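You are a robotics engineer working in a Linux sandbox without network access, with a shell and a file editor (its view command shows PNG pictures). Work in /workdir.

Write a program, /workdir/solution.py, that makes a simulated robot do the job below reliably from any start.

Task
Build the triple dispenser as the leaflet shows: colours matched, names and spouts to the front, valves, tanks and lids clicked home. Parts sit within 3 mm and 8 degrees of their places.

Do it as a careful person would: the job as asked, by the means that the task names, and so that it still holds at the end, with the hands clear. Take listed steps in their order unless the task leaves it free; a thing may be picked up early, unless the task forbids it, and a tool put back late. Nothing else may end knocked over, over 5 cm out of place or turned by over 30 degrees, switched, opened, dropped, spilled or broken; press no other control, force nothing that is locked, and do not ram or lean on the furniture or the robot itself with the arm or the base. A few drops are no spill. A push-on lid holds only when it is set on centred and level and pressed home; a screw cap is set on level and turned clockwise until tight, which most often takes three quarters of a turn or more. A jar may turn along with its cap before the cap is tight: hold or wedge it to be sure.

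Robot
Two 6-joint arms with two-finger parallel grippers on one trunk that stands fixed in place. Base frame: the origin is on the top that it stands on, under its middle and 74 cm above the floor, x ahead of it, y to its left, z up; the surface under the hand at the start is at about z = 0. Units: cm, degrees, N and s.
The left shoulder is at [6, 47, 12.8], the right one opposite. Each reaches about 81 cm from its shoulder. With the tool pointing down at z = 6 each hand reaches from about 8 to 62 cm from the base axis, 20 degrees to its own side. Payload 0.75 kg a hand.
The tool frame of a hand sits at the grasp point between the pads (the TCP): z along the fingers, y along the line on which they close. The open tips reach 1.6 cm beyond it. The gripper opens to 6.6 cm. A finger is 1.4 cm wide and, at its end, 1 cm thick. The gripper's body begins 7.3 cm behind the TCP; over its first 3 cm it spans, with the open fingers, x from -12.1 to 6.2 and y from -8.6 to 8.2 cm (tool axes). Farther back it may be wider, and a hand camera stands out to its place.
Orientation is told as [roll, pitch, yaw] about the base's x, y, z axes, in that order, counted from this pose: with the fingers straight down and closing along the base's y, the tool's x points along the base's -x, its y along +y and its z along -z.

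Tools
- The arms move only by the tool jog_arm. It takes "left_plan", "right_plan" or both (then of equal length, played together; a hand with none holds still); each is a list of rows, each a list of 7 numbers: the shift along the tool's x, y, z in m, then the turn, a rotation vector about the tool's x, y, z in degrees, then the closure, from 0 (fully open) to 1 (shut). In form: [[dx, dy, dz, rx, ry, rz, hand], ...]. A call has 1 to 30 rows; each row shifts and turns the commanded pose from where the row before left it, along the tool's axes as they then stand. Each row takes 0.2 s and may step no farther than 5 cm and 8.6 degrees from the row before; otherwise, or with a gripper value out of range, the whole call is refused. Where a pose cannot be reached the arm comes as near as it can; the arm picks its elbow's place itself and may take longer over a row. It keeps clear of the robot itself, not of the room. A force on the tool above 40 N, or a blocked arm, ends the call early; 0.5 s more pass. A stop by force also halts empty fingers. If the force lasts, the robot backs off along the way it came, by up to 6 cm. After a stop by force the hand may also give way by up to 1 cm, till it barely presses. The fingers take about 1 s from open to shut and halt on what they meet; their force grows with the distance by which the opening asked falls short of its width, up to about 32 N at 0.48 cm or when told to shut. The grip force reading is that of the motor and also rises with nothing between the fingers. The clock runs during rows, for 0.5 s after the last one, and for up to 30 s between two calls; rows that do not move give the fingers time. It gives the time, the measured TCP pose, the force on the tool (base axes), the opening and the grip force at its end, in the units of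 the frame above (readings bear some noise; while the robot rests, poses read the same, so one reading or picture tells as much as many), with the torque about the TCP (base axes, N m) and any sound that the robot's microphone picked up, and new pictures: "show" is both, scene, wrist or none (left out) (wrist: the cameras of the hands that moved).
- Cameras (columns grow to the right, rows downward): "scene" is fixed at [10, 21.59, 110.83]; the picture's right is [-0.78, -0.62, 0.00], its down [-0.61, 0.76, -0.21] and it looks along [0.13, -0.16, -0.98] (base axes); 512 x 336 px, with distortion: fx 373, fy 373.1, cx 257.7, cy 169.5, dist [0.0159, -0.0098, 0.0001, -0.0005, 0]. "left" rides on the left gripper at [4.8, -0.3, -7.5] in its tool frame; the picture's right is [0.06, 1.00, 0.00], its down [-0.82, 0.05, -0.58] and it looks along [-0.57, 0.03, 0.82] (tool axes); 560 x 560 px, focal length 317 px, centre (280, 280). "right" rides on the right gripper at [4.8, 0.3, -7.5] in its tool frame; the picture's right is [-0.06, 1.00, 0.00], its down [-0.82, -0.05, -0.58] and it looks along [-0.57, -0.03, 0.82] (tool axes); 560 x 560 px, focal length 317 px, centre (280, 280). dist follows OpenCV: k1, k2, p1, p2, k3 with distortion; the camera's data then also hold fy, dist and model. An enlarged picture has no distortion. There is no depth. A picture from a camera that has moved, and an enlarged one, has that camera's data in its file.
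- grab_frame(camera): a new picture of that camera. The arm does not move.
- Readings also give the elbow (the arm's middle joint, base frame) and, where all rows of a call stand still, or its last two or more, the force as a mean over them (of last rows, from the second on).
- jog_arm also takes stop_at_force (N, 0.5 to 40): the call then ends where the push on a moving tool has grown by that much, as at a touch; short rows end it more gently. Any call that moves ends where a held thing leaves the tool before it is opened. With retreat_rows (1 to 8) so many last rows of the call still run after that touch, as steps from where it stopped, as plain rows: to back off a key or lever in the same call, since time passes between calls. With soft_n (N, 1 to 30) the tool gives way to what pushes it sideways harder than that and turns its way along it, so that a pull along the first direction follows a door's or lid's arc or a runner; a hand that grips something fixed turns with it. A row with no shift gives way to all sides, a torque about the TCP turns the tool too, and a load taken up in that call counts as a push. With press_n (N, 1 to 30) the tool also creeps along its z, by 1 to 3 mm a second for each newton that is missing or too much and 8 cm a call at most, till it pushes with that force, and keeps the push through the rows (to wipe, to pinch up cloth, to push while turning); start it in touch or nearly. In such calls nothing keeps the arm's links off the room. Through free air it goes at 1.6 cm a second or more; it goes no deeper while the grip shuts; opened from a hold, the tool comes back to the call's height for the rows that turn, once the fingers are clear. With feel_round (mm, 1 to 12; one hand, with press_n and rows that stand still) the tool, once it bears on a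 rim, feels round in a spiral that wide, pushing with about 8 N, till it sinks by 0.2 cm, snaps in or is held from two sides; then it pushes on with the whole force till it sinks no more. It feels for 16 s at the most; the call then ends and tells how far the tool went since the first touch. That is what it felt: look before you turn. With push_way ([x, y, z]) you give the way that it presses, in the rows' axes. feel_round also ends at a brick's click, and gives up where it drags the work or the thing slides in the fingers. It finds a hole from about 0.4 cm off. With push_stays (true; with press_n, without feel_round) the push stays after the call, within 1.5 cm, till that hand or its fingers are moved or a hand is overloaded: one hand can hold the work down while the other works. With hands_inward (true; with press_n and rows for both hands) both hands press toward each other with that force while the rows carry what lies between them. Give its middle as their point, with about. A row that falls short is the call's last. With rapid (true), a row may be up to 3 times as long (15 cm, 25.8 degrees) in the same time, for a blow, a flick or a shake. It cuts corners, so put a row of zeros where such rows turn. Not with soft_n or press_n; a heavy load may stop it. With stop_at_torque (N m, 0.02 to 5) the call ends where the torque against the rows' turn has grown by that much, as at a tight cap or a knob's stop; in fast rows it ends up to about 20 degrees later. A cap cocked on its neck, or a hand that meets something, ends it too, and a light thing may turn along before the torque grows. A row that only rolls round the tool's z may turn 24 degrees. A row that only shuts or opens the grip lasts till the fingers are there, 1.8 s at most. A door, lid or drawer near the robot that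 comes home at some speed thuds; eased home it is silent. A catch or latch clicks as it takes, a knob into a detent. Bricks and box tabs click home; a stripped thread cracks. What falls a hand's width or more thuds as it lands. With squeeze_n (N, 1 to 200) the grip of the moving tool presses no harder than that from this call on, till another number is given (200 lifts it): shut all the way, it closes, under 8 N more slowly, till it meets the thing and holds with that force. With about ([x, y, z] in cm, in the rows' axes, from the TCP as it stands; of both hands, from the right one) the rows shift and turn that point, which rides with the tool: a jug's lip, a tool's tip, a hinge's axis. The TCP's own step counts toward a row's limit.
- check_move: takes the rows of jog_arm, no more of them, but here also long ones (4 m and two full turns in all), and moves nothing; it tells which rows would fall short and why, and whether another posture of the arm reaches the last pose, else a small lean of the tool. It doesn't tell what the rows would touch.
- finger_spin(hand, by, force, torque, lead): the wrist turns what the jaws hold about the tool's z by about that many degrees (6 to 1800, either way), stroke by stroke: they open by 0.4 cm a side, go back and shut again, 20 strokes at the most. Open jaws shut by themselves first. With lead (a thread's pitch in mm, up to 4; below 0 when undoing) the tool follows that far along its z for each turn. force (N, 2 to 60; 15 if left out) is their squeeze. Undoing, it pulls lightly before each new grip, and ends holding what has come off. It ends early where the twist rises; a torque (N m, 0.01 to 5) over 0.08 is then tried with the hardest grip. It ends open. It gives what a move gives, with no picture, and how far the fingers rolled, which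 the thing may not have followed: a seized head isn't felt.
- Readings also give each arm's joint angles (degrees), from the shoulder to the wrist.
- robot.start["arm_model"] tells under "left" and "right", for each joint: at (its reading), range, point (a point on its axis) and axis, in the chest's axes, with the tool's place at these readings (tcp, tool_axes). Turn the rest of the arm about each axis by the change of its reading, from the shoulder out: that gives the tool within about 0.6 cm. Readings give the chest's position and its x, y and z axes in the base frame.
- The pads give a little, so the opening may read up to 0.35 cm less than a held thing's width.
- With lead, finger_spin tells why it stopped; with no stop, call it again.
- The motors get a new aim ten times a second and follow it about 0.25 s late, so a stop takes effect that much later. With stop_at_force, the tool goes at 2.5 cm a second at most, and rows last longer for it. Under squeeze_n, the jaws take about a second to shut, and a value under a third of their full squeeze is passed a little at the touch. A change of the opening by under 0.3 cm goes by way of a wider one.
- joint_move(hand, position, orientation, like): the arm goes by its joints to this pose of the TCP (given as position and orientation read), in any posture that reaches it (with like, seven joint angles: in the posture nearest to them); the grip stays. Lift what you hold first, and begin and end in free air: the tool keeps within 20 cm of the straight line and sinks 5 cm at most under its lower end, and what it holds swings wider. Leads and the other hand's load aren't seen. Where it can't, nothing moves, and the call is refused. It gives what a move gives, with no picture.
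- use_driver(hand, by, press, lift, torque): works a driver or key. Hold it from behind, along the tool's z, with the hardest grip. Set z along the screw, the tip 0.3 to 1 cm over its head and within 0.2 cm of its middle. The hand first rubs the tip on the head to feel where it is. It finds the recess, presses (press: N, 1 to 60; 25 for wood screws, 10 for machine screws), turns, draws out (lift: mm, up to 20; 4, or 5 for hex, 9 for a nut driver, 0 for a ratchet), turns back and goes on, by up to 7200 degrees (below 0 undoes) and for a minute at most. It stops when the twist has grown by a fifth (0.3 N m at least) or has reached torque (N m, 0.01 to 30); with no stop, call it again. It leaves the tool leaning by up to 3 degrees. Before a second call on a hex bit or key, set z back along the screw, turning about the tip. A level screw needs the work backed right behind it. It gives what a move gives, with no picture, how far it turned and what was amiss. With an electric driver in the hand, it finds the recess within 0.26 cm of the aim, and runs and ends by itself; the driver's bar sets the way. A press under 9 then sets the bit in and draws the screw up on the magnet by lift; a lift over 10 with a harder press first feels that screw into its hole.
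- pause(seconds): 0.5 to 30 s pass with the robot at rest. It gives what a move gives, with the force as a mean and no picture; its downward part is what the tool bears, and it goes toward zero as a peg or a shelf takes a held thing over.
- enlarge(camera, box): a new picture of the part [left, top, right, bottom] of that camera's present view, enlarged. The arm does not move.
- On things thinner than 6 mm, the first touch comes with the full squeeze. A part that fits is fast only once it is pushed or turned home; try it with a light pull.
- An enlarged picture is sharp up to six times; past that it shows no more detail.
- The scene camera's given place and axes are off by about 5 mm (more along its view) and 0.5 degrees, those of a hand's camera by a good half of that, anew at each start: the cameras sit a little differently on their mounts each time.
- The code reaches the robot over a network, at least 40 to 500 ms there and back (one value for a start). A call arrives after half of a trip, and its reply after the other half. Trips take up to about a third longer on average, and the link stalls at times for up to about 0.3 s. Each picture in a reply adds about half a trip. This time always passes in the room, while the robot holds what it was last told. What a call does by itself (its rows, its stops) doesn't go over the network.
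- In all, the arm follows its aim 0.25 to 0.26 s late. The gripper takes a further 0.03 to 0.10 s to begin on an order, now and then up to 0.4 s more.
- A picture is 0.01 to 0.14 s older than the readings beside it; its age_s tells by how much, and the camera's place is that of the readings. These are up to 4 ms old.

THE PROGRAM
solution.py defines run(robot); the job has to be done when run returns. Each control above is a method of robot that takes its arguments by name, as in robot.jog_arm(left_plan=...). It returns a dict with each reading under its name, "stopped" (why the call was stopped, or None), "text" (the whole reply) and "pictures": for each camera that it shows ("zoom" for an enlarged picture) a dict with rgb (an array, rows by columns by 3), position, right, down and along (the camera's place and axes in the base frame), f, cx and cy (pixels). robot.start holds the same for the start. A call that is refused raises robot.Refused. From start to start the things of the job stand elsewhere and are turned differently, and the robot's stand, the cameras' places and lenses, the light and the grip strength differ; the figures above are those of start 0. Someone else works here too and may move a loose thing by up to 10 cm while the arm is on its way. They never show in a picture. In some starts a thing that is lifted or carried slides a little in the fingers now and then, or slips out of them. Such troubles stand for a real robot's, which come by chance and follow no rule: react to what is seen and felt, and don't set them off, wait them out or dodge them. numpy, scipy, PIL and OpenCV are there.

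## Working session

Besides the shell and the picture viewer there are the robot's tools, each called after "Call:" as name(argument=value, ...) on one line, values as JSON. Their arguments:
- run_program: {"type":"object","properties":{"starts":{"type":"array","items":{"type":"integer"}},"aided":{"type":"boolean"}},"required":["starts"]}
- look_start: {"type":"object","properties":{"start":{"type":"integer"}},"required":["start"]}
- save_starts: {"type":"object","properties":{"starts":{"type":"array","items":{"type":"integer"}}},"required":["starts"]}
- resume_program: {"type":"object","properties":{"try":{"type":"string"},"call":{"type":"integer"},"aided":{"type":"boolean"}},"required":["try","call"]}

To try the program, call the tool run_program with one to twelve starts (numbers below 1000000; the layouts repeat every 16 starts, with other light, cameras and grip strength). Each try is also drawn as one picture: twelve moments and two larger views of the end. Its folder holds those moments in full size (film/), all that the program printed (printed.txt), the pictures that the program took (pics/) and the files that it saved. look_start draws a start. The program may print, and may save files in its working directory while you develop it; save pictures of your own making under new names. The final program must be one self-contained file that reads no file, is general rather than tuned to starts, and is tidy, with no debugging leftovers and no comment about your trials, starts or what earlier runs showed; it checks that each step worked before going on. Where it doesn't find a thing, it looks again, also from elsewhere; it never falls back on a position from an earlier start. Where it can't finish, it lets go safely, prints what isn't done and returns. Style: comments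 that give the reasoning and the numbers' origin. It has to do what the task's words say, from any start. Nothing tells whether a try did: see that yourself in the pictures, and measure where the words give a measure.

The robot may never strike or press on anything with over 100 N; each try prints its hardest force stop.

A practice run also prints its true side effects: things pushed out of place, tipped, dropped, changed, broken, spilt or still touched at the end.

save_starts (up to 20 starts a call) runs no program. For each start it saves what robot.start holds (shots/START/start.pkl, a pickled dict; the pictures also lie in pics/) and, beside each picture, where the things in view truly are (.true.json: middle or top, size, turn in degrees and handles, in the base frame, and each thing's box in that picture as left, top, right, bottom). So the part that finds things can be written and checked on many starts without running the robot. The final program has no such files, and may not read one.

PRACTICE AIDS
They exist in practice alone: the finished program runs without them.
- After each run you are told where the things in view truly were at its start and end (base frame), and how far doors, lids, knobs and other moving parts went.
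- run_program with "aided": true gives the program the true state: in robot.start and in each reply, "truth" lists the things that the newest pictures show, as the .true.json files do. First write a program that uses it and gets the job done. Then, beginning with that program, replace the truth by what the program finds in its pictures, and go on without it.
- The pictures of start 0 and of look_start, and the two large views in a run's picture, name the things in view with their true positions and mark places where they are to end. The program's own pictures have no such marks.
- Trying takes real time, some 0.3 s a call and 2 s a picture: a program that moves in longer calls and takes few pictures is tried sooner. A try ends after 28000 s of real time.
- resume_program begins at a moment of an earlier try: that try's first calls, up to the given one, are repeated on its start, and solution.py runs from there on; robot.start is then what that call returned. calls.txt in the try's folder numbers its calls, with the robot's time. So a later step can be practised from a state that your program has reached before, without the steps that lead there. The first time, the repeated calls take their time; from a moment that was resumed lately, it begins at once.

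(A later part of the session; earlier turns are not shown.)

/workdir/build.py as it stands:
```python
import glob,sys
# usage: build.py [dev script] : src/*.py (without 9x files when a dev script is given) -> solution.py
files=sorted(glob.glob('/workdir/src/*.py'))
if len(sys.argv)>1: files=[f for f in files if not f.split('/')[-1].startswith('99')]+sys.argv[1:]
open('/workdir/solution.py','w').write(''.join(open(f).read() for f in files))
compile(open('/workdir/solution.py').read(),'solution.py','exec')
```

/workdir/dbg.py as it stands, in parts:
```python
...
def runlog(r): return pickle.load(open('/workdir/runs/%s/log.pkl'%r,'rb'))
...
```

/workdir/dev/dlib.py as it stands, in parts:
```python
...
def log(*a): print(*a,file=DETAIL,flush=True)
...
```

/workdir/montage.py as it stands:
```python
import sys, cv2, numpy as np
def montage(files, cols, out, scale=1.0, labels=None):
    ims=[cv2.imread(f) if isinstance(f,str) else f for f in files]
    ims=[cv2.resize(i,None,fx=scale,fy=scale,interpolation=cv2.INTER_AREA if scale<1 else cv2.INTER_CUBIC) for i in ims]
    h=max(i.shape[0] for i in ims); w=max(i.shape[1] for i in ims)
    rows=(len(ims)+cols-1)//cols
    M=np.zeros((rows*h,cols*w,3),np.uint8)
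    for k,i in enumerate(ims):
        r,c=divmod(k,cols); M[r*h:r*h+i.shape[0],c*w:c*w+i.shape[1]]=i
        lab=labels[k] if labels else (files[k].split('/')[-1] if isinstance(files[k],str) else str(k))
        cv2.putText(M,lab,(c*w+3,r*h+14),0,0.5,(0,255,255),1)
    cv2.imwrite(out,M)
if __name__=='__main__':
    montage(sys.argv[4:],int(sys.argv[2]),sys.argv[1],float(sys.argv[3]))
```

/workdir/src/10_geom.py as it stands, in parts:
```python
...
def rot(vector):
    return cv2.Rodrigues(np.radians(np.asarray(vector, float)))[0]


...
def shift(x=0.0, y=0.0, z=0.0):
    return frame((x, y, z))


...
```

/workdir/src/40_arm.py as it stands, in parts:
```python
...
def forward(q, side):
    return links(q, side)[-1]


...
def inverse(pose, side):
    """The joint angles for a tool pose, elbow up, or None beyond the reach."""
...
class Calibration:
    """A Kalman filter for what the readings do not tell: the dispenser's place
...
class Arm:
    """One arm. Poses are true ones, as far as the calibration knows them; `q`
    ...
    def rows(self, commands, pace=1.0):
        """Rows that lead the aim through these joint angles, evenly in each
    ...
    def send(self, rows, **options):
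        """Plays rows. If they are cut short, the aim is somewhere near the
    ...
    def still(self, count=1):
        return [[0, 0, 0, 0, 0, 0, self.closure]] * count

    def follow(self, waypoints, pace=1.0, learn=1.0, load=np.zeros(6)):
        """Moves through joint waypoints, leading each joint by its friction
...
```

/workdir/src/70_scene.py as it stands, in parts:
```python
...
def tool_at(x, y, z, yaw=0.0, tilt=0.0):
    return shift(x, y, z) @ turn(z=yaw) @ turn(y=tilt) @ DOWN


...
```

```bash
cd /workdir && grep -v "   fit" runs/011_start12/detail.txt | cut -c1-150; echo; grep -v "   fit" runs/011_start0/detail.txt | cut -c1-150
```

```text
touch t82 [-0.13 -0.06  2.01] [-0.04 -0.02  0.66] F [0.  1.1 1.8] w 0.01 
touch t84 [-0.06  0.01  1.21] [ 0.1  -0.15  0.32] F [0.5 1.1 2.4] w 0.01 
touch t85 [-0.    0.03  0.82] [0.11 0.06 0.04] F [-0.2  0.4  1.9] w 0.01 
touch t86 [ 0.1  -0.06  0.63] [-0.24 -0.09 -0.34] F [ 0.1 -0.3  1.5] w 0.01 
touch t87 [-0.03  0.08  0.5 ] [-0.12  0.08  0.02] F [-0.2 -0.1  1.2] w 0.01 
touch t88 [-0.04  0.02  0.36] [-0.11  0.08  0.14] F [0.4 1.2 2.2] w 0.01 
touch t89 [-0.01 -0.    0.18] [-0.05  0.02 -0.13] F [0.9 1.1 2.2] w 0.01 
touch t90 [-0.03 -0.01 -0.08] [ 0.03 -0.04 -0.18] F [0.3 0.5 1.8] w 0.01 
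touch t92 [-0.    0.03 -0.11] [ 0.22 -0.15  0.23] F [0.1 0.7 2. ] w 0.01 
touch t93 [-0.   -0.02 -0.14] [0.32 0.02 0.15] F [-2.  -2.2  5.6] w 0.01 
== orange plate right [ 0.  0. 90.] 89.4905067881754
picked w 1.28 [ 0.06 -0.01 -0.15 -0.2   0.13 -0.04]
at t121 [ 0.09 -0.14  2.16] [-0.33 -0.08 -0.01] F [0.4 0.4 1.6] w 1.28 
at t122 [-0.05  0.03  1.8 ] [ 0.05  0.17 -0.02] F [0.7 0.9 1.9] w 1.28 
ready t124 [-0.01  0.03  1.29] [-0.09  0.07  0.26] F [0.1 1.  1.9] w 1.28 
   0 t125 [0.03 0.   0.92] [-0.2   0.07 -0.05] F [0.4 0.8 1.5] w 1.28 
   0 t126 [0.08 0.1  0.6 ] [ 0.3  -0.15 -0.  ] F [0.4 1.4 2. ] w 1.28 
   0 t128 [0.08 0.06 0.26] [ 0.3  -0.25  0.07] F [1.1 1.4 1.9] w 1.28 
   0 t129 [0.1  0.05 0.18] [ 0.3  -0.26  0.07] F [-1.3 -4.3  7. ] w 1.28 
   4 t130 [0.09 0.06 0.17] [ 0.3  -0.26  0.07] F [ 2.9  7.2 11.9] w 1.28 
   8 t131 [0.09 0.05 0.17] [ 0.4  -0.26  0.06] F [ 3.8  8.7 13.2] w 1.28 
seen t131 [-0.    0.01  0.22] [ 0.39 -0.34  0.16] F [ 3.8  8.7 13.2] w 1.28 
eased t133 [0.06 0.04 0.2 ] [ 0.39 -0.36  0.2 ] F [3.  7.5 9.9] w 1.28 
opened t134 [-0.55  0.03  0.21] [0.17 0.23 0.12] F [-1.9  2.4 10.8] w 2.5 
placed [-0.37 -0.44  0.46 -2.52  1.9   0.22]
== orange valve left [0. 0. 0.] -0.6092828600693614
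picked w 4.53 [ 0.02 -0.   -0.02 -0.08  0.02 -0.29]
at t159 [-0.19  0.03  2.01] [ 0.17 -0.04 -0.06] F [ 5.4 -9.6 -0.3] w 4.53 
at t161 [-0.05  0.07  1.4 ] [-0.14 -0.09  0.04] F [  6.2 -10.   -0.6] w 4.53 
ready t162 [-0.05  0.07  1.47] [-0.14 -0.09 -0.06] F [ 0.7 -1.  -2.5] w 4.53 
ready t164 [-0.03 -0.07  1.52] [-0.76  0.18 -0.38] F [ 2.6 -5.  -1.6] w 4.53 
ready t165 [0.26 0.19 1.14] [ 0.07 -0.42  0.08] F [-0.4  1.3  0.9] w 4.53 
ready t166 [-0.08  0.03  0.82] [-0.03  0.27  0.18] F [-2.3  4.4 -0.2] w 4.53 
   0 t167 [-0.05  0.09  0.5 ] [0.37 0.36 0.1 ] F [-3.1  5.5  0.2] w 4.53 
   0 t168 [0.06 0.03 0.19] [0.37 0.15 0.03] F [-1.9  4.2  1. ] w 4.53 
   0 t170 [ 0.1  -0.04  0.07] [ 0.16  0.04 -0.06] F [ 1.8 -0.7  7. ] w 4.53 
   4 t171 [ 0.11 -0.04  0.06] [ 0.16  0.03 -0.06] F [ 1.2  0.6 10.4] w 4.53 
   8 t172 [ 0.13 -0.02  0.04] [ 0.06  0.03 -0.05] F [ 2.1 -0.1  9.4] w 4.53 snap
seen t172 [-0.   -0.04 -0.03] [ 0.09  0.65 -0.01] F [ 2.1 -0.1  9.4] w 4.53 snap
eased t174 [ 0.05 -0.04 -0.03] [ 0.03  0.76 -0.01] F [-2.8  7.6  2.2] w 4.53 
opened t175 [ 0.06 -0.03 -0.04] [ 0.03  0.85 -0.11] F [ 0.4 -0.5  0. ] w 5.84 
placed [-0.03 -0.01 -0.08 -0.33  2.57  0.11]
== seal left [0. 0. 0.] -60.08826348338527
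picked w 2.46 [ 0.01 -0.01 -0.03 -0.33 -0.28 -0.03]
at t200 [0.03 0.13 2.92] [ 0.37 -0.17  0.03] F [  7.  -10.2   1.1] w 2.46 
at t201 [-0.03 -0.03  2.31] [-0.25 -0.11  0.1 ] F [  6.6 -10.4   1.1] w 2.46 
ready t203 [-0.03 -0.04  2.28] [-0.32 -0.17  0.1 ] F [  6.4 -10.2   1.2] w 2.46 
   0 t204 [-0.04 -0.02  2.31] [-0.25 -0.13 -0.41] F [ 5.7 -9.2  0.1] w 2.46 
   4 t205 [-0.16  0.23  1.51] [ 0.32  0.08 -0.27] F [-0.2 -1.4  6. ] w 2.46 
   8 t206 [-0.13  0.2   1.34] [ 0.24  0.04 -0.06] F [ 0.4 -0.5  9.8] w 2.46 
seen t206 [-0.19  0.25  1.42] [-0.72 -0.66 -0.01] F [ 0.4 -0.5  9.8] w 2.46 
eased t208 [-0.02  0.24  1.34] [-0.95 -0.83  0.13] F [ 5.1 -7.8 11.4] w 2.46 
opened t211 [-0.02  0.24  1.33] [-0.95 -0.83  0.13] F [ 0.8 -1.3  0.9] w 3.85 
placed [  0.14  -0.07   0.01  -0.59  -2.99 -59.75]
== orange tank left [ -2.09  -7.82 -29.95] -60.13091613470487
picked w 4.65 [-0.12  0.02 -0.06  0.1  -0.05 -0.24]
at t235 [-0.02  0.07  2.73] [ 0.54  0.11 -0.04] F [ 1.4 -2.5  1.5] w 4.65 
at t237 [ 0.06 -0.11  2.66] [-0.28  0.29 -0.  ] F [-4.9  7.8 -3.2] w 4.65 
ready t239 [0.23 0.24 1.92] [ 0.4  -0.32  0.02] F [ 1.  -2.   1.7] w 4.65 
ready t240 [0.05 0.11 1.88] [0.21 0.03 0.07] F [-1.8  3.6 -0.8] w 4.65 
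ready t241 [-0.07  0.04  1.78] [0.14 0.34 0.04] F [-3.9  5.9 -2. ] w 4.65 
ready t242 [-0.06  0.02  1.76] [0.05 0.29 0.05] F [-2.   3.  -0.3] w 4.65 
   0 t244 [ 0.1  -0.04  1.47] [-0.01 -0.2   0.02] F [ 1.1 -1.7  3.4] w 4.65 
   0 t245 [ 0.09 -0.05  1.36] [ 0.01 -0.07 -0.29] F [ 1.3 -1.1  7.6] w 4.65 
   4 t246 [0.05 0.01 1.29] [ 0.1  -0.02 -0.29] F [ 3.2 -4.8 10.6] w 4.65 
   8 t247 [ 0.05 -0.01  1.3 ] [-0.07 -0.11 -0.08] F [ 1.7 -2.  12.9] w 4.65 
  12 t248 [0.03 0.02 1.29] [ 0.02 -0.06  0.02] F [-0.8  1.  10.9] w 4.65 
  16 t249 [-0.01  0.04  1.26] [ 0.06 -0.15 -0.07] F [ 4.8 -6.5 19.1] w 4.65 
  20 t250 [-0.03  0.05  1.25] [-0.03 -0.2  -0.06] F [ 2.3 -4.1 19.9] w 4.65 
  24 t252 [-0.16  0.18  1.24] [ 0.27  0.09 -0.09] F [ 0.8 -2.1 17.2] w 4.65 pop
  28 t253 [-0.23  0.24  1.19] [ 0.22  0.17 -0.09] F [ 2.2 -5.2 26.5] w 4.65 snap
seen t253 [-0.32  0.28  1.21] [ 0.47  0.22 -0.03] F [ 2.2 -5.2 26.5] w 4.65 snap
eased t255 [-0.26  0.24  1.24] [ 0.32  0.14 -0.03] F [ 1.9 -3.1 11.1] w 4.65 
opened t257 [-0.27  0.23  1.25] [ 0.32  0.14 -0.03] F [ 1.3 -2.6  1.8] w 6.07 
placed [ -0.29  -0.06   1.17  -1.8   -0.97 -30.26]
== strainer left [ -2.09  -7.82 -29.95] -60.23227791134838
picked w 4.56 [-0.02  0.01 -0.15  0.18 -0.08  0.29]
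at t282 [-0.16 -0.03  3.39] [-0.16  0.16 -0.1 ] F [ 6.7 -8.6  4.9] w 4.56 
at t284 [-0.02  0.02  3.24] [-0.79 -0.56 -0.04] F [ 6.3 -8.5  7.1] w 4.56 
ready t286 [-0.07 -0.    1.76] [0.39 0.6  0.41] F [-0.4  1.   3.4] w 4.56 
ready t287 [0.03 0.1  1.63] [ 0.67  0.07 -0.18] F [ 6.  -9.3  3. ] w 4.56 
ready t288 [-0.12  0.07  1.91] [ 0.12  0.21 -0.24] F [ 4.1 -6.6  0.9] w 4.56 
ready t289 [ 0.12 -0.15  2.45] [-0.55 -0.4   0.18] F [ 0.6 -0.3 -2.4] w 4.56 
   0 t290 [-0.05 -0.14  2.47] [-0.45 -0.   -0.08] F [ 2.  -3.2 -0.8] w 4.56 
   4 t291 [-0.17  0.25  1.95] [0.87 0.54 0.31] F [-0.4  0.7  1. ] w 4.56 
   0 t293 [-0.2   0.04  1.61] [ 0.45  0.64 -0.  ] F [ 0.8 -1.   2.1] w 4.56 
   0 t294 [-0.18  0.09  1.48] [ 0.11  0.21 -0.23] F [ 6.  -9.1  3.8] w 4.55 
   0 t295 [-0.14  0.1   1.49] [-0.13 -0.15  0.13] F [ 5.6 -9.2  4.6] w 4.55 
   4 t296 [-0.27  0.27  1.46] [ 0.33  0.23 -0.12] F [-2.   2.7  4.2] w 4.55 
   8 t297 [-0.26  0.25  1.45] [ 0.33  0.23 -0.12] F [-2.7  4.5  8.2] w 4.55 
seen t297 [-0.42  0.36  1.45] [ 2.88  1.71 -0.12] F [-2.7  4.5  8.2] w 4.55 
eased t299 [-0.35  0.28  1.43] [ 2.73  1.63 -0.11] F [ 0.4 -0.4  7.9] w 4.55 
opened t301 [-0.37  0.27  1.44] [ 2.67  1.72 -0.13] F [ 2.3 -3.6  2.6] w 5.88 
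placed [ -0.2   -0.16   1.09  -1.23   0.03 -30.54]
== orange lid right [  8.38 -14.51  59.59] 59.67995622188989
picked w 5.33 [-0.11 -0.   -0.09  0.02 -0.18  0.1 ]
at t331 [-0.04 -0.08  2.93] [-0.49  0.38 -0.24] F [1.4 2.2 1.9] w 5.33 
at t332 [-0.11 -0.03  3.26] [ 0.37 -0.31 -0.1 ] F [5.1 8.2 2.5] w 5.33 
ready t334 [-0.06  0.01  2.28] [-0.26  0.24  0.21] F [-0.3 -0.2  1.2] w 5.33 
ready t335 [-0.04 -0.01  2.09] [-0.45  0.33  0.02] F [-1.7 -3.1 -0.2] w 5.33 
   0 t336 [ 0.05 -0.06  2.14] [ 0.25 -0.28 -0.02] F [4.8 8.7 2.1] w 5.33 
   4 t337 [-0.08 -0.13  1.53] [-0.01  0.07 -0.08] F [1.1 1.8 2.5] w 5.33 
   0 t339 [-0.27  0.24  1.16] [ 0.34 -0.13  0.27] F [0.6 2.2 5.5] w 5.33 snap
seen t339 [-0.37  0.21  1.18] [ 0.59 -0.39  0.31] F [0.6 2.2 5.5] w 5.33 snap
eased t340 [-0.29  0.37  1.13] [ 0.68 -0.82  0.43] F [ 1.7  4.2 10.9] w 5.33 
opened t342 [-0.39  0.25  0.76] [ 0.33 -0.63  0.42] F [1.6 2.7 3.6] w 6.61 
placed [-0.51  0.36  1.19  1.77 -0.94  1.19]

touch t92 [-0.11  0.06  1.96] [ 0.16 -0.04  0.54] F [-0.1 -0.1  1.8] w 0.0 
touch t94 [ 0.03 -0.01  1.25] [-0.29 -0.05  0.04] F [0.4 0.4 2.3] w 0.0 
touch t95 [-0.05  0.07  0.77] [ 0.21  0.08 -0.14] F [0.3 0.7 2.4] w 0.0 
touch t96 [0.05 0.03 0.49] [-0.05 -0.05  0.23] F [-0.6 -0.   1.8] w 0.0 
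touch t98 [-0.    0.    0.38] [-0.23  0.08 -0.12] F [-1.3 -1.1  0.9] w 0.0 
touch t99 [-0.06  0.13  0.32] [ 0.22  0.31 -0.06] F [0.5 0.7 2.3] w 0.0 
touch t101 [-0.05 -0.05  0.15] [0.05 0.   0.23] F [0.2 0.8 1.8] w 0.0 
touch t102 [-0.03 -0.06  0.02] [0.   0.09 0.17] F [-0.8 -0.2  1.7] w 0.0 
touch t104 [ 0.13 -0.1  -0.06] [-0.23 -0.37 -0.37] F [ 0.  -0.1  2.2] w 0.0 
touch t105 [-0.02  0.04 -0.29] [ 0.01  0.08 -0.05] F [-0.5 -0.8  1.6] w 0.0 
touch t106 [-0.02  0.05 -0.41] [-0.03  0.18  0.14] F [-0.7 -0.2  2. ] w 0.0 
== green valve left [0. 0. 0.] 0.4571691999327353
picked w 4.54 [-0.01  0.01 -0.09  0.19  0.19  0.08]
at t140 [-0.04  0.13  2.1 ] [0.5  0.15 0.07] F [-0.1  0.9  1.5] w 4.52 
at t143 [ 0.07 -0.09  1.57] [-0.13 -0.14 -0.  ] F [ 0.9 -1.1  2. ] w 4.52 
ready t145 [-0.02 -0.04  1.13] [ 0.15  0.1  -0.07] F [ 1.2 -1.3  1.9] w 4.52 
   0 t146 [-0.01 -0.05  0.83] [ 0.05 -0.01 -0.09] F [ 0.8 -1.3  2. ] w 4.52 
   0 t148 [-0.03 -0.03  0.58] [ 0.04 -0.01 -0.1 ] F [ 1.2 -1.4  2. ] w 4.52 
   0 t149 [-0.01 -0.04  0.39] [ 0.04 -0.02 -0.1 ] F [ 1.8 -0.9  3.2] w 4.52 
   0 t151 [0.06 0.02 0.12] [-0.07 -0.23 -0.02] F [ 3.2 -1.8  3.2] w 4.52 
   0 t152 [ 0.07 -0.   -0.01] [-0.28 -0.15  0.17] F [ 1.5 -0.5  4.4] w 4.52 
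   4 t153 [ 0.07  0.01 -0.02] [-0.28 -0.15  0.17] F [ 3.2 -2.9  9.9] w 4.52 
   8 t155 [ 0.07  0.04 -0.03] [-0.18 -0.15  0.17] F [ 3.5 -2.5 11.9] w 4.52 
  12 t156 [ 0.07  0.05 -0.03] [-0.18 -0.15  0.18] F [ 5.  -4.6 13.8] w 4.52 
  16 t158 [ 0.17  0.04 -0.12] [-0.27 -0.35 -0.13] F [ 6.6 -4.7 15.4] w 4.52 snap
seen t158 [ 0.    0.   -0.09] [-0.15  1.33 -0.04] F [ 6.6 -4.7 15.4] w 4.52 snap
eased t160 [ 0.02  0.02 -0.12] [-0.25  1.33 -0.2 ] F [-0.3  1.6  5.3] w 4.52 
opened t162 [ 0.02  0.02 -0.14] [-0.25  1.33 -0.49] F [-2.   2.3  1.5] w 5.85 
placed [-0.05  0.01 -0.09 -0.03  2.8  -0.04]
== seal left [  0.   0. -15.] -44.54911243415514
picked w 2.44 [ 0.02 -0.02 -0.12 -0.52  0.23  0.42]
at t188 [-0.15 -0.1   3.03] [ 0.24  0.36 -0.11] F [ 1.1 -0.8  2.4] w 2.44 
at t190 [ 0.02 -0.    2.4 ] [-0.09  0.13 -0.2 ] F [ 1.  -1.7  2.2] w 2.44 
ready t192 [0.13 0.05 2.09] [ 0.17 -0.18  0.13] F [ 1.1 -0.9  2.5] w 2.44 
ready t194 [-0.03 -0.03  1.92] [-0.08  0.16  0.22] F [ 1.  -1.7  2.4] w 2.44 
   0 t195 [0.01 0.06 1.49] [ 0.07 -0.11 -0.01] F [ 1.3 -1.2  2.2] w 2.44 
   0 t197 [ 0.07 -0.    1.36] [-0.14 -0.33 -0.03] F [ 1.5 -0.6  5.5] w 2.44 
   4 t198 [0.1  0.   1.33] [-0.22 -0.27  0.06] F [ 4.8 -4.2  9. ] w 2.44 
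   8 t200 [0.11 0.03 1.21] [-0.15 -0.34  0.16] F [ 6.7 -6.5 10.7] w 2.47 
seen t200 [0.06 0.01 1.27] [-0.73 -0.76 -0.02] F [ 6.7 -6.5 10.7] w 2.47 
eased t202 [-0.01  0.08  1.1 ] [-0.48 -0.63  0.02] F [ 1.  -0.7  1.6] w 2.47 pop
opened t203 [-0.07  0.13  1.03] [-0.42 -0.55 -0.08] F [ 1.2 -1.2  1.9] w 3.84 
placed [  0.5   -0.41   0.26  -0.92  -2.37 -29.96]
== green tank left [0. 0. 0.] -44.63454017457399
```

```bash
cd /workdir && python3 montage.py v/a.png 3 0.8 runs/011_start12/side_*.jpg runs/011_start0/side_*.jpg
```

```text
(no output)
```

View /workdir/v/a.png

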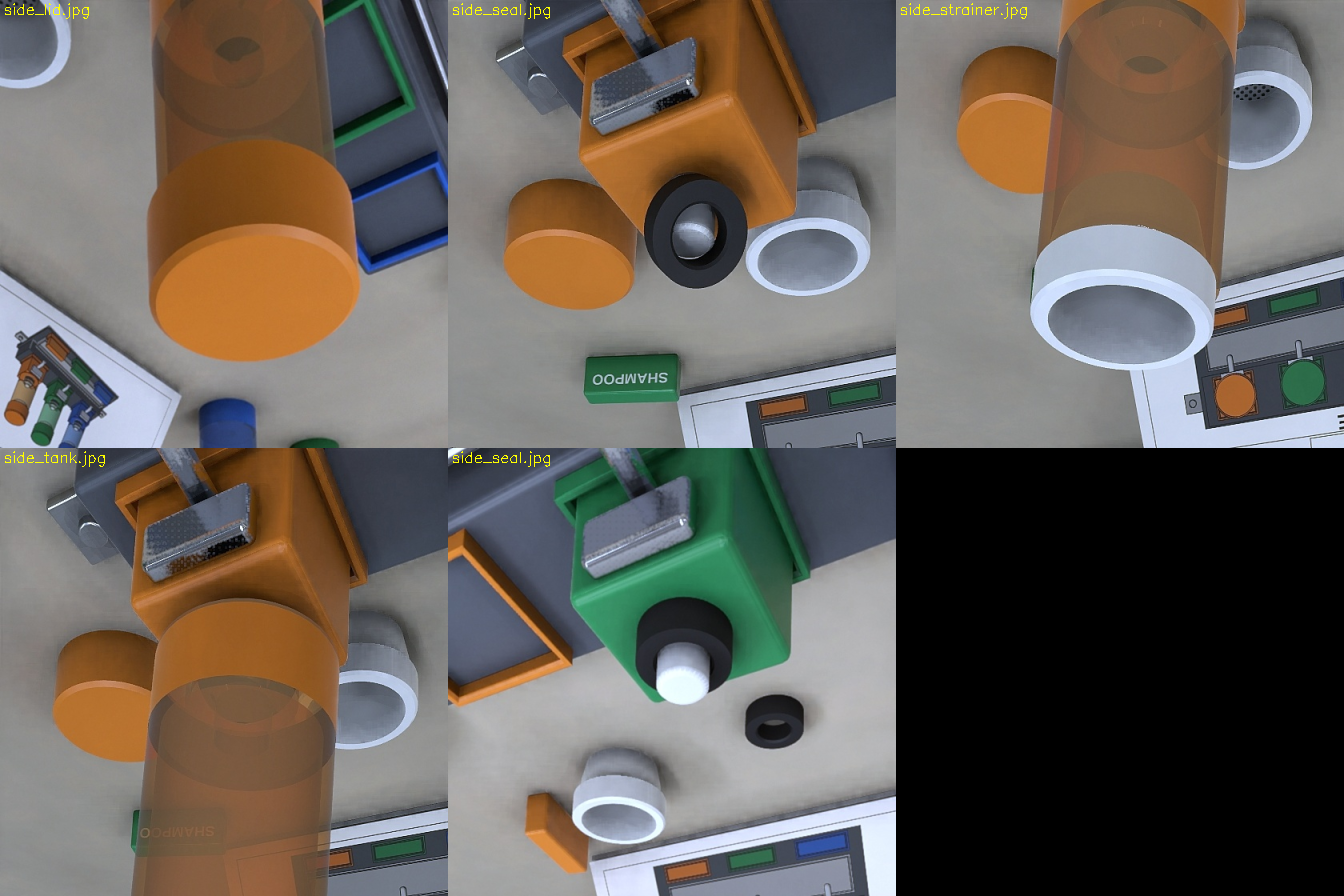

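```bash
cd /workdir
python3 - <<'E'
from dbg import *
for run in ('010_start12',):
  for l in runlog(run):
    if l['tag'].startswith('left 56') and not l['tag'].endswith('leave'): print('%-6s'%l['tag'][8:],'cmd',l['cmd'][[1,2,4]],'q',l['q'][[1,2,4]],'e',(l['cmd']-l['q'])[[1,2,4]],np.array(l['M'] or l['F']).round(1),l['T'][1])
E
```

```text
up     cmd [46.31 43.16 90.49] q [46.88 43.21 90.45] e [-0.57 -0.06  0.04] [-1.2 -0.5 -0.3] -0.18
up     cmd [46.34 42.35 91.27] q [47.02 42.24 91.48] e [-0.69  0.1  -0.21] [-8.5 -2.2 -2.2] -0.18
up     cmd [46.38 41.5  92.08] q [46.92 41.89 92.04] e [-0.54 -0.38  0.03] [-8.2 -2.  -2. ] -0.19
up     cmd [46.45 40.61 92.9 ] q [46.98 40.89 92.88] e [-0.53 -0.28  0.02] [-8.8 -2.  -2.2] -0.17
up     cmd [46.54 39.68 93.74] q [47.18 39.66 94.01] e [-0.64  0.01 -0.27] [-8.3 -2.2 -2.8] -0.2
up     cmd [46.66 38.69 94.61] q [46.97 39.31 94.47] e [-0.31 -0.61  0.13] [-8.7 -2.2 -2.4] -0.15
up     cmd [46.8  37.65 95.5 ] q [47.1  38.24 95.32] e [-0.3  -0.59  0.18] [-8.2 -1.8 -2.4] -0.1
up     cmd [46.98 36.54 96.42] q [47.28 36.59 96.58] e [-0.3  -0.05 -0.15] [-9.8 -2.7 -2.6] -0.19
down   cmd [46.8  37.65 95.5 ] q [47.18 37.6  95.77] e [-0.38  0.05 -0.27] [4.7 1.2 2.1] 0.18
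down   cmd [46.66 38.69 94.61] q [47.15 38.87 94.73] e [-0.5  -0.18 -0.13] [6.5 1.3 2.4] 0.16
down   cmd [46.54 39.68 93.74] q [47.13 39.28 94.23] e [-0.6   0.39 -0.49] [5.5 1.3 2.2] 0.17
down   cmd [46.45 40.61 92.9 ] q [47.07 40.74 93.04] e [-0.62 -0.13 -0.14] [6.3 1.6 2.2] 0.18
down   cmd [46.38 41.5  92.08] q [47.03 41.45 92.37] e [-0.65  0.05 -0.3 ] [5.9 1.4 1.6] 0.17
down   cmd [46.34 42.35 91.27] q [46.95 42.55 91.35] e [-0.62 -0.2  -0.08] [6.5 1.5 1.9] 0.18
down   cmd [46.31 43.16 90.49] q [46.99 43.06 90.8 ] e [-0.67  0.1  -0.31] [5.6 1.3 1.6] 0.21
down   cmd [46.31 43.93 89.73] q [47.   43.72 89.93] e [-0.69  0.2  -0.2 ] [4.1 1.  1.6] 0.19
down   cmd [46.32 44.66 88.98] q [47.07 44.17 89.4 ] e [-0.75  0.49 -0.42] [5.3 1.  1.9] 0.21
down   cmd [46.36 45.37 88.24] q [46.99 44.98 88.58] e [-0.63  0.39 -0.34] [4.7 1.1 2.1] 0.18
in     cmd [45.54 46.89 87.54] q [47.01 46.49 87.84] e [-1.48  0.4  -0.3 ] [7.6 1.6 1.8] 0.16
in     cmd [44.75 48.35 86.87] q [46.9  48.2  87.15] e [-2.15  0.15 -0.28] [11.2  2.2  0.2] 0.17
in     cmd [43.98 49.76 86.22] q [46.34 49.74 86.36] e [-2.36  0.02 -0.14] [12.   2.8  0.3] 0.15
in     cmd [43.24 51.12 85.6 ] q [45.7  51.06 85.69] e [-2.45  0.06 -0.09] [12.   3.1 -0. ] 0.2
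in     cmd [42.52 52.43 85.01] q [45.21 51.85 85.39] e [-2.69  0.58 -0.38] [11.8  2.8  0. ] 0.18
in     cmd [41.82 53.71 84.43] q [44.4  53.28 84.76] e [-2.58  0.43 -0.33] [11.2  2.5  0.4] 0.15
out    cmd [42.52 52.43 85.01] q [44.41 53.17 84.86] e [-1.89 -0.74  0.15] [ 0.5  0.2 -2.4] -0.01
out    cmd [43.24 51.12 85.6 ] q [44.46 51.45 85.54] e [-1.22 -0.33  0.07] [-4.8 -1.  -2.2] -0.17
out    cmd [43.98 49.76 86.22] q [44.44 50.34 85.97] e [-0.46 -0.58  0.26] [-7.5 -1.8 -1.7] -0.16
out    cmd [44.75 48.35 86.87] q [44.63 48.64 86.88] e [ 0.11 -0.29 -0.01] [-10.3  -2.3  -1.2] -0.14
out    cmd [45.54 46.89 87.54] q [45.26 47.51 87.28] e [ 0.28 -0.62  0.25] [-10.6  -2.3  -1.9] -0.1
out    cmd [46.36 45.37 88.24] q [46.14 45.93 87.98] e [ 0.22 -0.56  0.26] [-11.   -2.5  -1.7] -0.14
down2  cmd [46.37 45.62 87.97] q [46.17 45.89 87.99] e [ 0.2  -0.27 -0.02] [-4.6 -1.   0.4] 0.02
down2  cmd [46.39 45.88 87.7 ] q [46.14 46.   87.91] e [ 0.25 -0.12 -0.21] [-1.4 -0.7  1.6] 0.17
down2  cmd [46.41 46.12 87.43] q [46.26 45.89 87.7 ] e [ 0.15  0.24 -0.27] [1.8 0.3 2.2] 0.15
down2  cmd [46.43 46.37 87.16] q [46.51 45.81 87.73] e [-0.08  0.56 -0.57] [-2.9 -0.9  0.8] 0.12
down2  cmd [46.46 46.61 86.9 ] q [46.45 46.02 87.38] e [ 0.01  0.59 -0.48] [1.3 0.5 2. ] 0.2
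down2  cmd [46.49 46.85 86.63] q [46.48 46.37 87.1 ] e [ 0.01  0.48 -0.47] [2.1 0.7 2.2] 0.21
touch  cmd [46.55 47.31 86.11] q [46.59 46.99 86.48] e [-0.04  0.32 -0.36] [2.3 0.6 2.1] 0.15
touch  cmd [46.61 47.75 85.6 ] q [46.44 47.46 85.94] e [ 0.17  0.29 -0.34] [1.9 0.6 2.3] 0.18
touch  cmd [46.69 48.19 85.09] q [46.62 47.72 85.5 ] e [ 0.07  0.46 -0.41] [0.4 0.  1.9] 0.19
touch  cmd [46.77 48.61 84.59] q [46.72 48.25 84.98] e [ 0.05  0.36 -0.39] [ 0.4 -0.   1.7] 0.12
touch  cmd [46.86 49.01 84.09] q [46.79 49.02 84.24] e [ 0.07 -0.   -0.15] [2.5 0.6 2. ] 0.15
touch  cmd [46.96 49.41 83.6 ] q [46.77 49.65 83.63] e [ 0.19 -0.24 -0.03] [0.8 0.  1.8] 0.04
touch  cmd [47.07 49.79 83.12] q [46.74 49.81 83.3 ] e [ 0.33 -0.03 -0.18] [1.3 0.2 2.1] 0.13
touch  cmd [47.18 50.16 82.64] q [47.07 49.71 83.07] e [ 0.11  0.45 -0.44] [1.2 0.3 2.4] 0.16
touch  cmd [47.29 50.52 82.16] q [47.21 50.34 82.41] e [ 0.09  0.18 -0.24] [-0.7 -0.2  1.6] 0.17
touch  cmd [47.42 50.86 81.69] q [47.35 50.33 82.17] e [ 0.06  0.53 -0.47] [1.2 0.3 2.3] 0.16
touch  cmd [47.55 51.2  81.23] q [47.46 50.88 81.61] e [ 0.09  0.31 -0.38] [-0.1 -0.1  1.9] 0.19
touch  cmd [47.68 51.52 80.77] q [47.58 50.95 81.32] e [ 0.11  0.57 -0.55] [1.7 0.2 2.6] 0.19
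touch  cmd [47.83 51.83 80.32] q [47.82 51.13 80.91] e [ 0.    0.7  -0.59] [1.4 0.4 2.3] 0.21
touch  cmd [47.97 52.13 79.87] q [48.03 51.62 80.31] e [-0.06  0.52 -0.44] [-0.  -0.3  2. ] 0.17
touch  cmd [48.13 52.43 79.42] q [48.04 52.41 79.6 ] e [ 0.08  0.01 -0.18] [2.2 0.7 2.2] 0.18
touch  cmd [48.29 52.71 78.98] q [48.16 52.5  79.39] e [ 0.13  0.2  -0.41] [-1.6 -0.5  1.5] 0.17
touch  cmd [48.45 52.98 78.55] q [48.23 52.94 78.69] e [ 0.23  0.04 -0.14] [0.6 0.5 1.8] 0.15
touch  cmd [48.62 53.24 78.12] q [48.36 53.09 78.32] e [ 0.27  0.15 -0.2 ] [1.4 0.6 2.1] 0.15
touch  cmd [48.8  53.49 77.69] q [48.51 53.38 77.97] e [ 0.29  0.11 -0.28] [1.7 0.7 2.2] 0.19
touch  cmd [48.98 53.73 77.27] q [48.75 53.53 77.58] e [ 0.23  0.2  -0.31] [1.4 0.4 2. ] 0.16
touch  cmd [49.16 53.97 76.85] q [48.81 53.67 77.38] e [ 0.36  0.3  -0.53] [-0.4  0.4  7.4] 0.23
touch  cmd [49.36 54.19 76.43] q [48.82 53.68 77.36] e [ 0.54  0.52 -0.93] [-0.4  0.3 14.9] 0.39
```

```bash
cd /workdir && cat > dev/e9.py <<'E'
def run(robot):
    arm=Arm(robot,'left',Calibration()); side='left'
    def rec(t): log(t,'cmd',arm.command[[1,2,4]],'q',arm.q[[1,2,4]],'e',arm.command-arm.q,arm.reply['left_joint angles'],arm.force.round(1))
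    arm.follow([inverse(tool_at(35,50,24),side),inverse(tool_at(54,58,19,13),side)]); rec('go')
    def seq(name,d,n,wig):
        C=forward(arm.command,side); E=[]
        for k in range(n):
            C=shift(*d)@C; q=inverse(C,side)
            arm.send(arm.rows([q]+[q-(0,wig[1],0,0,0,wig[2]),q]*wig[0])+arm.still(2)); rec(name); E.append(arm.command-arm.q)
        print(name,np.mean(E[3:],0),np.std(E[3:],0))
    out=rot((0,0,13))[:,0]
    arm.follow([inverse(tool_at(56,58.5,19,13),side)])
    seq('plain',np.r_[out[:2]*.02,-.3],12,(0,0,0))
    seq('tiny',out*.025,16,(0,0,0))
    seq('tinyz',(0,0,-.03),16,(0,0,0))
    arm.follow([inverse(tool_at(54,58,19,13),side)]);arm.follow([inverse(tool_at(56,58.5,19,13),side)])
    seq('wig1',np.r_[out[:2]*.02,-.3],12,(1,.4,0))
    arm.follow([inverse(tool_at(54,58,19,13),side)]);arm.follow([inverse(tool_at(56,58.5,19,13),side)])
    seq('wig3',np.r_[out[:2]*.02,-.3],12,(3,.4,0))
    arm.follow([inverse(tool_at(54,58,19,13),side)]);arm.follow([inverse(tool_at(56,58.5,19,13),side)])
    seq('roll3',np.r_[out[:2]*.02,-.3],12,(3,0,2))
E
python3 build.py dev/dlib.py dev/e9.py
```

```text
(no output)
```

Call:
run_program(starts=[12], aided=true)

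```text
start 12: the program ran to its end; ended at 140 s after 88 calls; force stops 0; side effects: none; picture: runs/012_start12/film.png
truly, at the start (base frame, cm): name plate middle [17.5, 3.0, 1.2], turned -28.0 degrees; rubber seal middle [25.0, 48.5, 0.5], turned 35.0 degrees; strainer middle [50.3, 24.6, 1.5], turned -146.0 degrees; name plate middle [54.1, -11.5, 1.2], turned -109.0 degrees; rubber seal middle [43.5, 23.2, 0.5], turned -110.0 degrees; strainer middle [45.4, 1.8, 1.5], turned -66.0 degrees; name plate middle [23.6, -10.6, 1.2], turned -144.0 degrees; rubber seal middle [21.0, 21.3, 0.5], turned -178.0 degrees; strainer middle [35.1, -21.1, 1.5], turned -72.0 degrees; dosing valve middle [21.7, 37.0, 2.6], turned -4.0 degrees; dispenser tank middle [57.3, 36.2, 4.0], turned -86.0 degrees; tank lid middle [50.7, -29.9, 1.2], turned -25.0 degrees; dosing valve middle [30.9, 30.5, 2.6], turned -103.0 degrees; dispenser tank middle [54.5, 47.3, 4.0], turned -63.0 degrees; tank lid middle [31.9, -9.7, 1.2], turned -67.0 degrees; dosing valve middle [30.3, 39.6, 2.6], turned -79.0 degrees
truly, at the end (base frame, cm): name plate middle [17.5, 3.0, 1.2], turned -28.0 degrees; rubber seal middle [25.0, 48.5, 0.5], turned 35.0 degrees; strainer middle [50.3, 24.6, 1.5], turned -146.0 degrees; name plate middle [54.1, -11.5, 1.2], turned -109.0 degrees; rubber seal middle [43.5, 23.2, 0.5], turned -110.0 degrees; strainer middle [45.4, 1.8, 1.5], turned -66.0 degrees; name plate middle [23.6, -10.6, 1.2], turned -144.0 degrees; rubber seal middle [21.0, 21.3, 0.5], turned -178.0 degrees; strainer middle [35.1, -21.1, 1.5], turned -72.0 degrees; dosing valve middle [21.7, 37.0, 2.6], turned -4.0 degrees; dispenser tank middle [57.3, 36.2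, 4.0], turned -86.0 degrees; tank lid middle [50.7, -29.9, 1.2], turned -25.0 degrees; dosing valve middle [30.9, 30.5, 2.6], turned -103.0 degrees; dispenser tank middle [54.5, 47.3, 4.0], turned -63.0 degrees; tank lid middle [31.9, -9.7, 1.2], turned -67.0 degrees; dosing valve middle [30.3, 39.6, 2.6], turned -79.0 degrees
plain [-0.04 -0.37  0.71  0.44 -0.64 -0.04] [0.02 0.07 0.27 0.   0.12 0.03]
tiny [-0.09 -0.17 -0.01  0.35 -0.29 -0.11] [0.01 0.12 0.25 0.04 0.14 0.01]
tinyz [-0.07 -0.29  0.19  0.34 -0.47 -0.1 ] [0.01 0.08 0.09 0.   0.07 0.01]
wig1 [-0.14 -0.39 -0.08  0.16 -0.04  0.07] [0.03 0.08 0.2  0.   0.15 0.04]
wig3 [-0.18 -0.64  0.36  0.34 -0.27 -0.23] [0.01 0.07 0.18 0.   0.13 0.01]
roll3 [-0.18 -0.79  0.65  0.26 -0.47  0.08] [0.01 0.06 0.18 0.   0.15 0.11]
```

```bash
cd /workdir && cut -c1-170 runs/012_start12/detail.txt | head -46
```

```text
go cmd [28.63 56.79 94.98] q [28.36 57.66 94.57] e [ 0.23  0.26 -0.88  0.16  0.41 -0.08] [-12.8, 28.5, 0.0, 57.5, 0.3, 94.6, 0.2] [-7.5 -1.7 -3.6]
plain cmd [33.96 47.37 98.5 ] q [33.93 47.37 99.  ] e [ 0.03  0.03 -0.    0.44 -0.5  -0.04] [-13.1, 34.1, 0.0, 47.2, 0.0, 99.1, -0.2] [-1.8 -0.7  0.8]
plain cmd [33.88 48.08 97.87] q [33.83 47.78 98.29] e [ 0.02  0.05  0.3   0.44 -0.43  0.04] [-13.2, 34.1, 0.0, 47.3, 0.0, 98.6, -0.2] [1.2 0.2 2.4]
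plain cmd [33.82 48.77 97.24] q [34.   48.57 97.74] e [ 0.01 -0.18  0.2   0.44 -0.49  0.03] [-13.2, 34.1, 0.0, 48.4, 0.0, 97.8, -0.2] [2.6 0.1 2.7]
plain cmd [33.76 49.44 96.63] q [34.   49.09 97.1 ] e [ 0.   -0.24  0.35  0.44 -0.48  0.02] [-13.2, 34.1, 0.0, 48.9, 0.0, 97.2, -0.2] [2.2 0.3 2.7]
plain cmd [33.72 50.09 96.02] q [34.03 49.82 96.45] e [-0.04 -0.31  0.27  0.44 -0.43 -0.03] [-13.2, 34.1, 0.0, 49.7, 0.0, 96.5, -0.2] [2.2 0.4 2.6]
plain cmd [33.69 50.72 95.42] q [33.99 50.14 96.07] e [-0.01 -0.3   0.58  0.44 -0.65 -0.  ] [-13.2, 34.2, 0.0, 49.9, 0.0, 96.2, -0.3] [2.  0.4 2.7]
plain cmd [33.67 51.33 94.83] q [34.01 50.64 95.55] e [-0.03 -0.35  0.7   0.44 -0.73 -0.03] [-13.2, 34.2, 0.0, 50.4, 0.0, 95.6, -0.3] [ 2.4 -0.   2.6]
plain cmd [33.65 51.93 94.24] q [34.03 51.17 94.91] e [-0.05 -0.37  0.76  0.44 -0.66 -0.05] [-13.2, 34.2, 0.0, 50.9, 0.0, 95.1, -0.3] [2.1 0.  2.9]
plain cmd [33.65 52.52 93.66] q [34.06 51.53 94.41] e [-0.07 -0.41  0.99  0.44 -0.75 -0.07] [-13.2, 34.2, 0.0, 51.3, 0.0, 94.6, -0.3] [ 0.9 -0.1  2.3]
plain cmd [33.65 53.08 93.09] q [34.1  52.12 93.79] e [-0.04 -0.45  0.97  0.44 -0.69 -0.06] [-13.2, 34.2, 0.0, 51.9, 0.0, 93.9, -0.3] [1.8 0.3 2.7]
plain cmd [33.66 53.64 92.53] q [34.15 52.51 93.35] e [-0.06 -0.48  1.13  0.44 -0.82 -0.08] [-13.2, 34.3, 0.0, 52.3, 0.0, 93.5, -0.3] [1.5 0.2 2.7]
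plain cmd [33.68 54.17 91.97] q [34.11 53.53 92.56] e [-0.07 -0.43  0.65  0.44 -0.59 -0.09] [-13.2, 34.3, 0.0, 53.3, 0.0, 92.7, -0.3] [0.5 0.2 1.6]
tiny cmd [33.75 54.06 92.02] q [34.21 53.4  92.69] e [-0.07 -0.45  0.65  0.44 -0.67 -0.09] [-13.2, 34.3, 0.0, 53.3, 0.0, 92.7, -0.3] [-0.6 -0.4  1. ]
tiny cmd [33.82 53.94 92.07] q [34.2  53.47 92.63] e [-0.07 -0.38  0.47  0.44 -0.56 -0.09] [-13.3, 34.3, 0.0, 53.3, 0.0, 92.7, -0.3] [-1.3  0.   1. ]
tiny cmd [33.89 53.82 92.12] q [34.24 53.44 92.62] e [-0.09 -0.35  0.38  0.44 -0.5  -0.11] [-13.3, 34.4, 0.0, 53.2, 0.0, 92.7, -0.3] [-9.4 -2.2 -2.7]
tiny cmd [33.96 53.7  92.17] q [34.3  53.33 92.67] e [-0.1  -0.34  0.36  0.44 -0.5  -0.12] [-13.3, 34.4, 0.0, 53.2, 0.0, 92.7, -0.3] [-8.2 -2.1 -2.2]
tiny cmd [34.03 53.58 92.22] q [34.34 53.25 92.71] e [-0.11 -0.31  0.32  0.44 -0.49 -0.13] [-13.3, 34.4, 0.0, 53.1, -0.1, 92.8, -0.3] [-7.3 -1.9 -2.3]
tiny cmd [34.1  53.46 92.27] q [34.36 53.21 92.73] e [-0.07 -0.26  0.25  0.34 -0.46 -0.09] [-13.3, 34.5, 0.0, 53.1, -0.1, 92.8, -0.3] [-7.  -1.5 -1.8]
tiny cmd [34.17 53.34 92.32] q [34.39 53.28 92.63] e [-0.07 -0.22  0.06  0.34 -0.31 -0.1 ] [-13.3, 34.5, 0.0, 53.0, -0.1, 92.8, -0.3] [-7.3 -1.8 -1.6]
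tiny cmd [34.24 53.22 92.37] q [34.53 53.01 92.76] e [-0.07 -0.29  0.21  0.34 -0.39 -0.1 ] [-13.3, 34.6, 0.0, 53.0, -0.1, 92.8, -0.3] [-6.8 -1.8 -1.3]
tiny cmd [34.31 53.09 92.42] q [34.57 52.95 92.78] e [-0.08 -0.26  0.15  0.34 -0.36 -0.1 ] [-13.3, 34.6, 0.0, 53.0, -0.1, 92.8, -0.3] [-6.2 -1.7 -1.2]
tiny cmd [34.38 52.97 92.47] q [34.57 52.97 92.76] e [-0.08 -0.19  0.    0.34 -0.29 -0.1 ] [-13.3, 34.6, 0.0, 52.9, -0.1, 92.8, -0.3] [-5.5 -1.3 -1. ]
tiny cmd [34.45 52.85 92.53] q [34.6  52.93 92.77] e [-0.09 -0.15 -0.08  0.34 -0.24 -0.11] [-13.3, 34.6, 0.0, 52.9, -0.1, 92.8, -0.3] [-5.6 -1.2 -0.8]
tiny cmd [34.52 52.73 92.58] q [34.65 52.9  92.75] e [-0.08 -0.13 -0.17  0.34 -0.17 -0.11] [-13.3, 34.7, 0.0, 52.9, -0.1, 92.8, -0.3] [-8.8 -2.  -2.4]
tiny cmd [34.59 52.61 92.63] q [34.68 52.83 92.79] e [-0.08 -0.09 -0.23  0.34 -0.16 -0.1 ] [-13.3, 34.7, 0.0, 52.8, -0.1, 92.8, -0.3] [-7.9 -2.1 -2.2]
tiny cmd [34.66 52.48 92.68] q [34.69 52.74 92.87] e [-0.09 -0.03 -0.25  0.34 -0.19 -0.11] [-13.3, 34.8, 0.0, 52.6, -0.1, 92.9, -0.3] [-9.6 -2.1 -2.6]
tiny cmd [34.73 52.36 92.73] q [34.72 52.67 92.91] e [-0.09  0.02 -0.31  0.34 -0.18 -0.11] [-13.3, 34.8, 0.0, 52.5, -0.1, 93.0, -0.3] [-8.8 -1.9 -2.3]
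tiny cmd [34.81 52.24 92.79] q [34.8  52.68 92.82] e [-0.09  0.01 -0.45  0.34 -0.03 -0.11] [-13.3, 35.0, 0.0, 52.5, -0.1, 93.0, -0.3] [-9.2 -2.4 -2.8]
tinyz cmd [34.8  52.3  92.73] q [34.85 52.57 92.88] e [-0.09 -0.05 -0.26  0.34 -0.15 -0.11] [-13.3, 35.0, 0.0, 52.4, -0.1, 93.0, -0.3] [-8.6 -1.9 -2.6]
tinyz cmd [34.8  52.37 92.66] q [34.88 52.58 92.84] e [-0.09 -0.08 -0.22  0.34 -0.17 -0.11] [-13.3, 35.0, 0.0, 52.3, -0.1, 93.0, -0.3] [-8.6 -2.  -2.4]
tinyz cmd [34.79 52.43 92.6 ] q [34.9  52.58 92.82] e [-0.08 -0.11 -0.15  0.34 -0.22 -0.1 ] [-13.3, 35.1, 0.0, 52.3, -0.1, 93.0, -0.3] [-2.  -0.5  0.2]
tinyz cmd [34.79 52.5  92.54] q [35.   52.45 92.95] e [-0.08 -0.21  0.05  0.34 -0.41 -0.1 ] [-13.3, 35.1, 0.0, 52.3, -0.1, 93.0, -0.3] [-1.2 -0.1  0.7]
tinyz cmd [34.78 52.56 92.48] q [35.   52.49 92.91] e [-0.08 -0.21  0.07  0.34 -0.43 -0.11] [-13.3, 35.1, 0.0, 52.4, -0.1, 93.0, -0.3] [-0.2 -0.1  1.5]
tinyz cmd [34.78 52.62 92.42] q [34.99 52.53 92.87] e [-0.08 -0.21  0.09  0.34 -0.45 -0.11] [-13.3, 35.1, 0.0, 52.3, -0.1, 93.0, -0.3] [-5.4 -1.4 -1. ]
tinyz cmd [34.78 52.69 92.36] q [35.02 52.48 92.89] e [-0.08 -0.25  0.2   0.34 -0.53 -0.1 ] [-13.3, 35.1, 0.0, 52.3, -0.1, 93.0, -0.3] [-5.6 -1.4 -1.1]
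tinyz cmd [34.77 52.75 92.3 ] q [34.99 52.63 92.68] e [-0.06 -0.22  0.12  0.34 -0.37 -0.09] [-13.2, 35.2, 0.0, 52.4, -0.1, 92.8, -0.3] [2.1 0.6 2.1]
tinyz cmd [34.77 52.82 92.24] q [35.  52.7 92.6] e [-0.07 -0.23  0.11  0.34 -0.36 -0.1 ] [-13.3, 35.2, 0.0, 52.4, -0.1, 92.8, -0.3] [ 2.1 -0.   2.2]
tinyz cmd [34.77 52.88 92.18] q [35.07 52.61 92.72] e [-0.09 -0.31  0.27  0.34 -0.53 -0.11] [-13.3, 35.2, 0.0, 52.5, -0.1, 92.8, -0.3] [1.4 0.4 1.6]
tinyz cmd [34.76 52.94 92.12] q [35.04 52.72 92.64] e [-0.09 -0.28  0.22  0.34 -0.51 -0.11] [-13.3, 35.2, 0.0, 52.5, -0.1, 92.7, -0.3] [1.  0.2 1.6]
tinyz cmd [34.76 53.   92.06] q [35.13 52.76 92.51] e [-0.06 -0.37  0.24  0.34 -0.45 -0.08] [-13.3, 35.2, 0.0, 52.6, -0.1, 92.6, -0.3] [2.9 0.7 2.4]
tinyz cmd [34.76 53.07 92.  ] q [35.12 52.83 92.45] e [-0.06 -0.37  0.24  0.34 -0.45 -0.08] [-13.3, 35.2, 0.0, 52.7, -0.1, 92.6, -0.3] [0.9 0.3 1.3]
tinyz cmd [34.75 53.13 91.94] q [35.07 52.95 92.38] e [-0.07 -0.32  0.18  0.34 -0.43 -0.1 ] [-13.3, 35.3, 0.0, 52.7, -0.1, 92.5, -0.3] [0.9 0.5 1.7]
tinyz cmd [34.75 53.19 91.88] q [35.17 52.84 92.49] e [-0.07 -0.42  0.35  0.33 -0.6  -0.1 ] [-13.3, 35.3, 0.0, 52.7, -0.1, 92.5, -0.3] [1.9 0.2 2.2]
tinyz cmd [34.75 53.26 91.83] q [35.16 52.94 92.4 ] e [-0.06 -0.41  0.32  0.34 -0.58 -0.09] [-13.3, 35.3, 0.0, 52.8, -0.1, 92.5, -0.3] [2.5 0.5 2.2]
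wig1 cmd [33.42 47.96 97.95] q [33.51 48.17 97.82] e [-0.23 -0.09 -0.21  0.16  0.13  0.02] [-12.9, 33.6, 0.0, 48.0, 0.0, 97.9, -0.1] [2.7 0.8 2.7]
```

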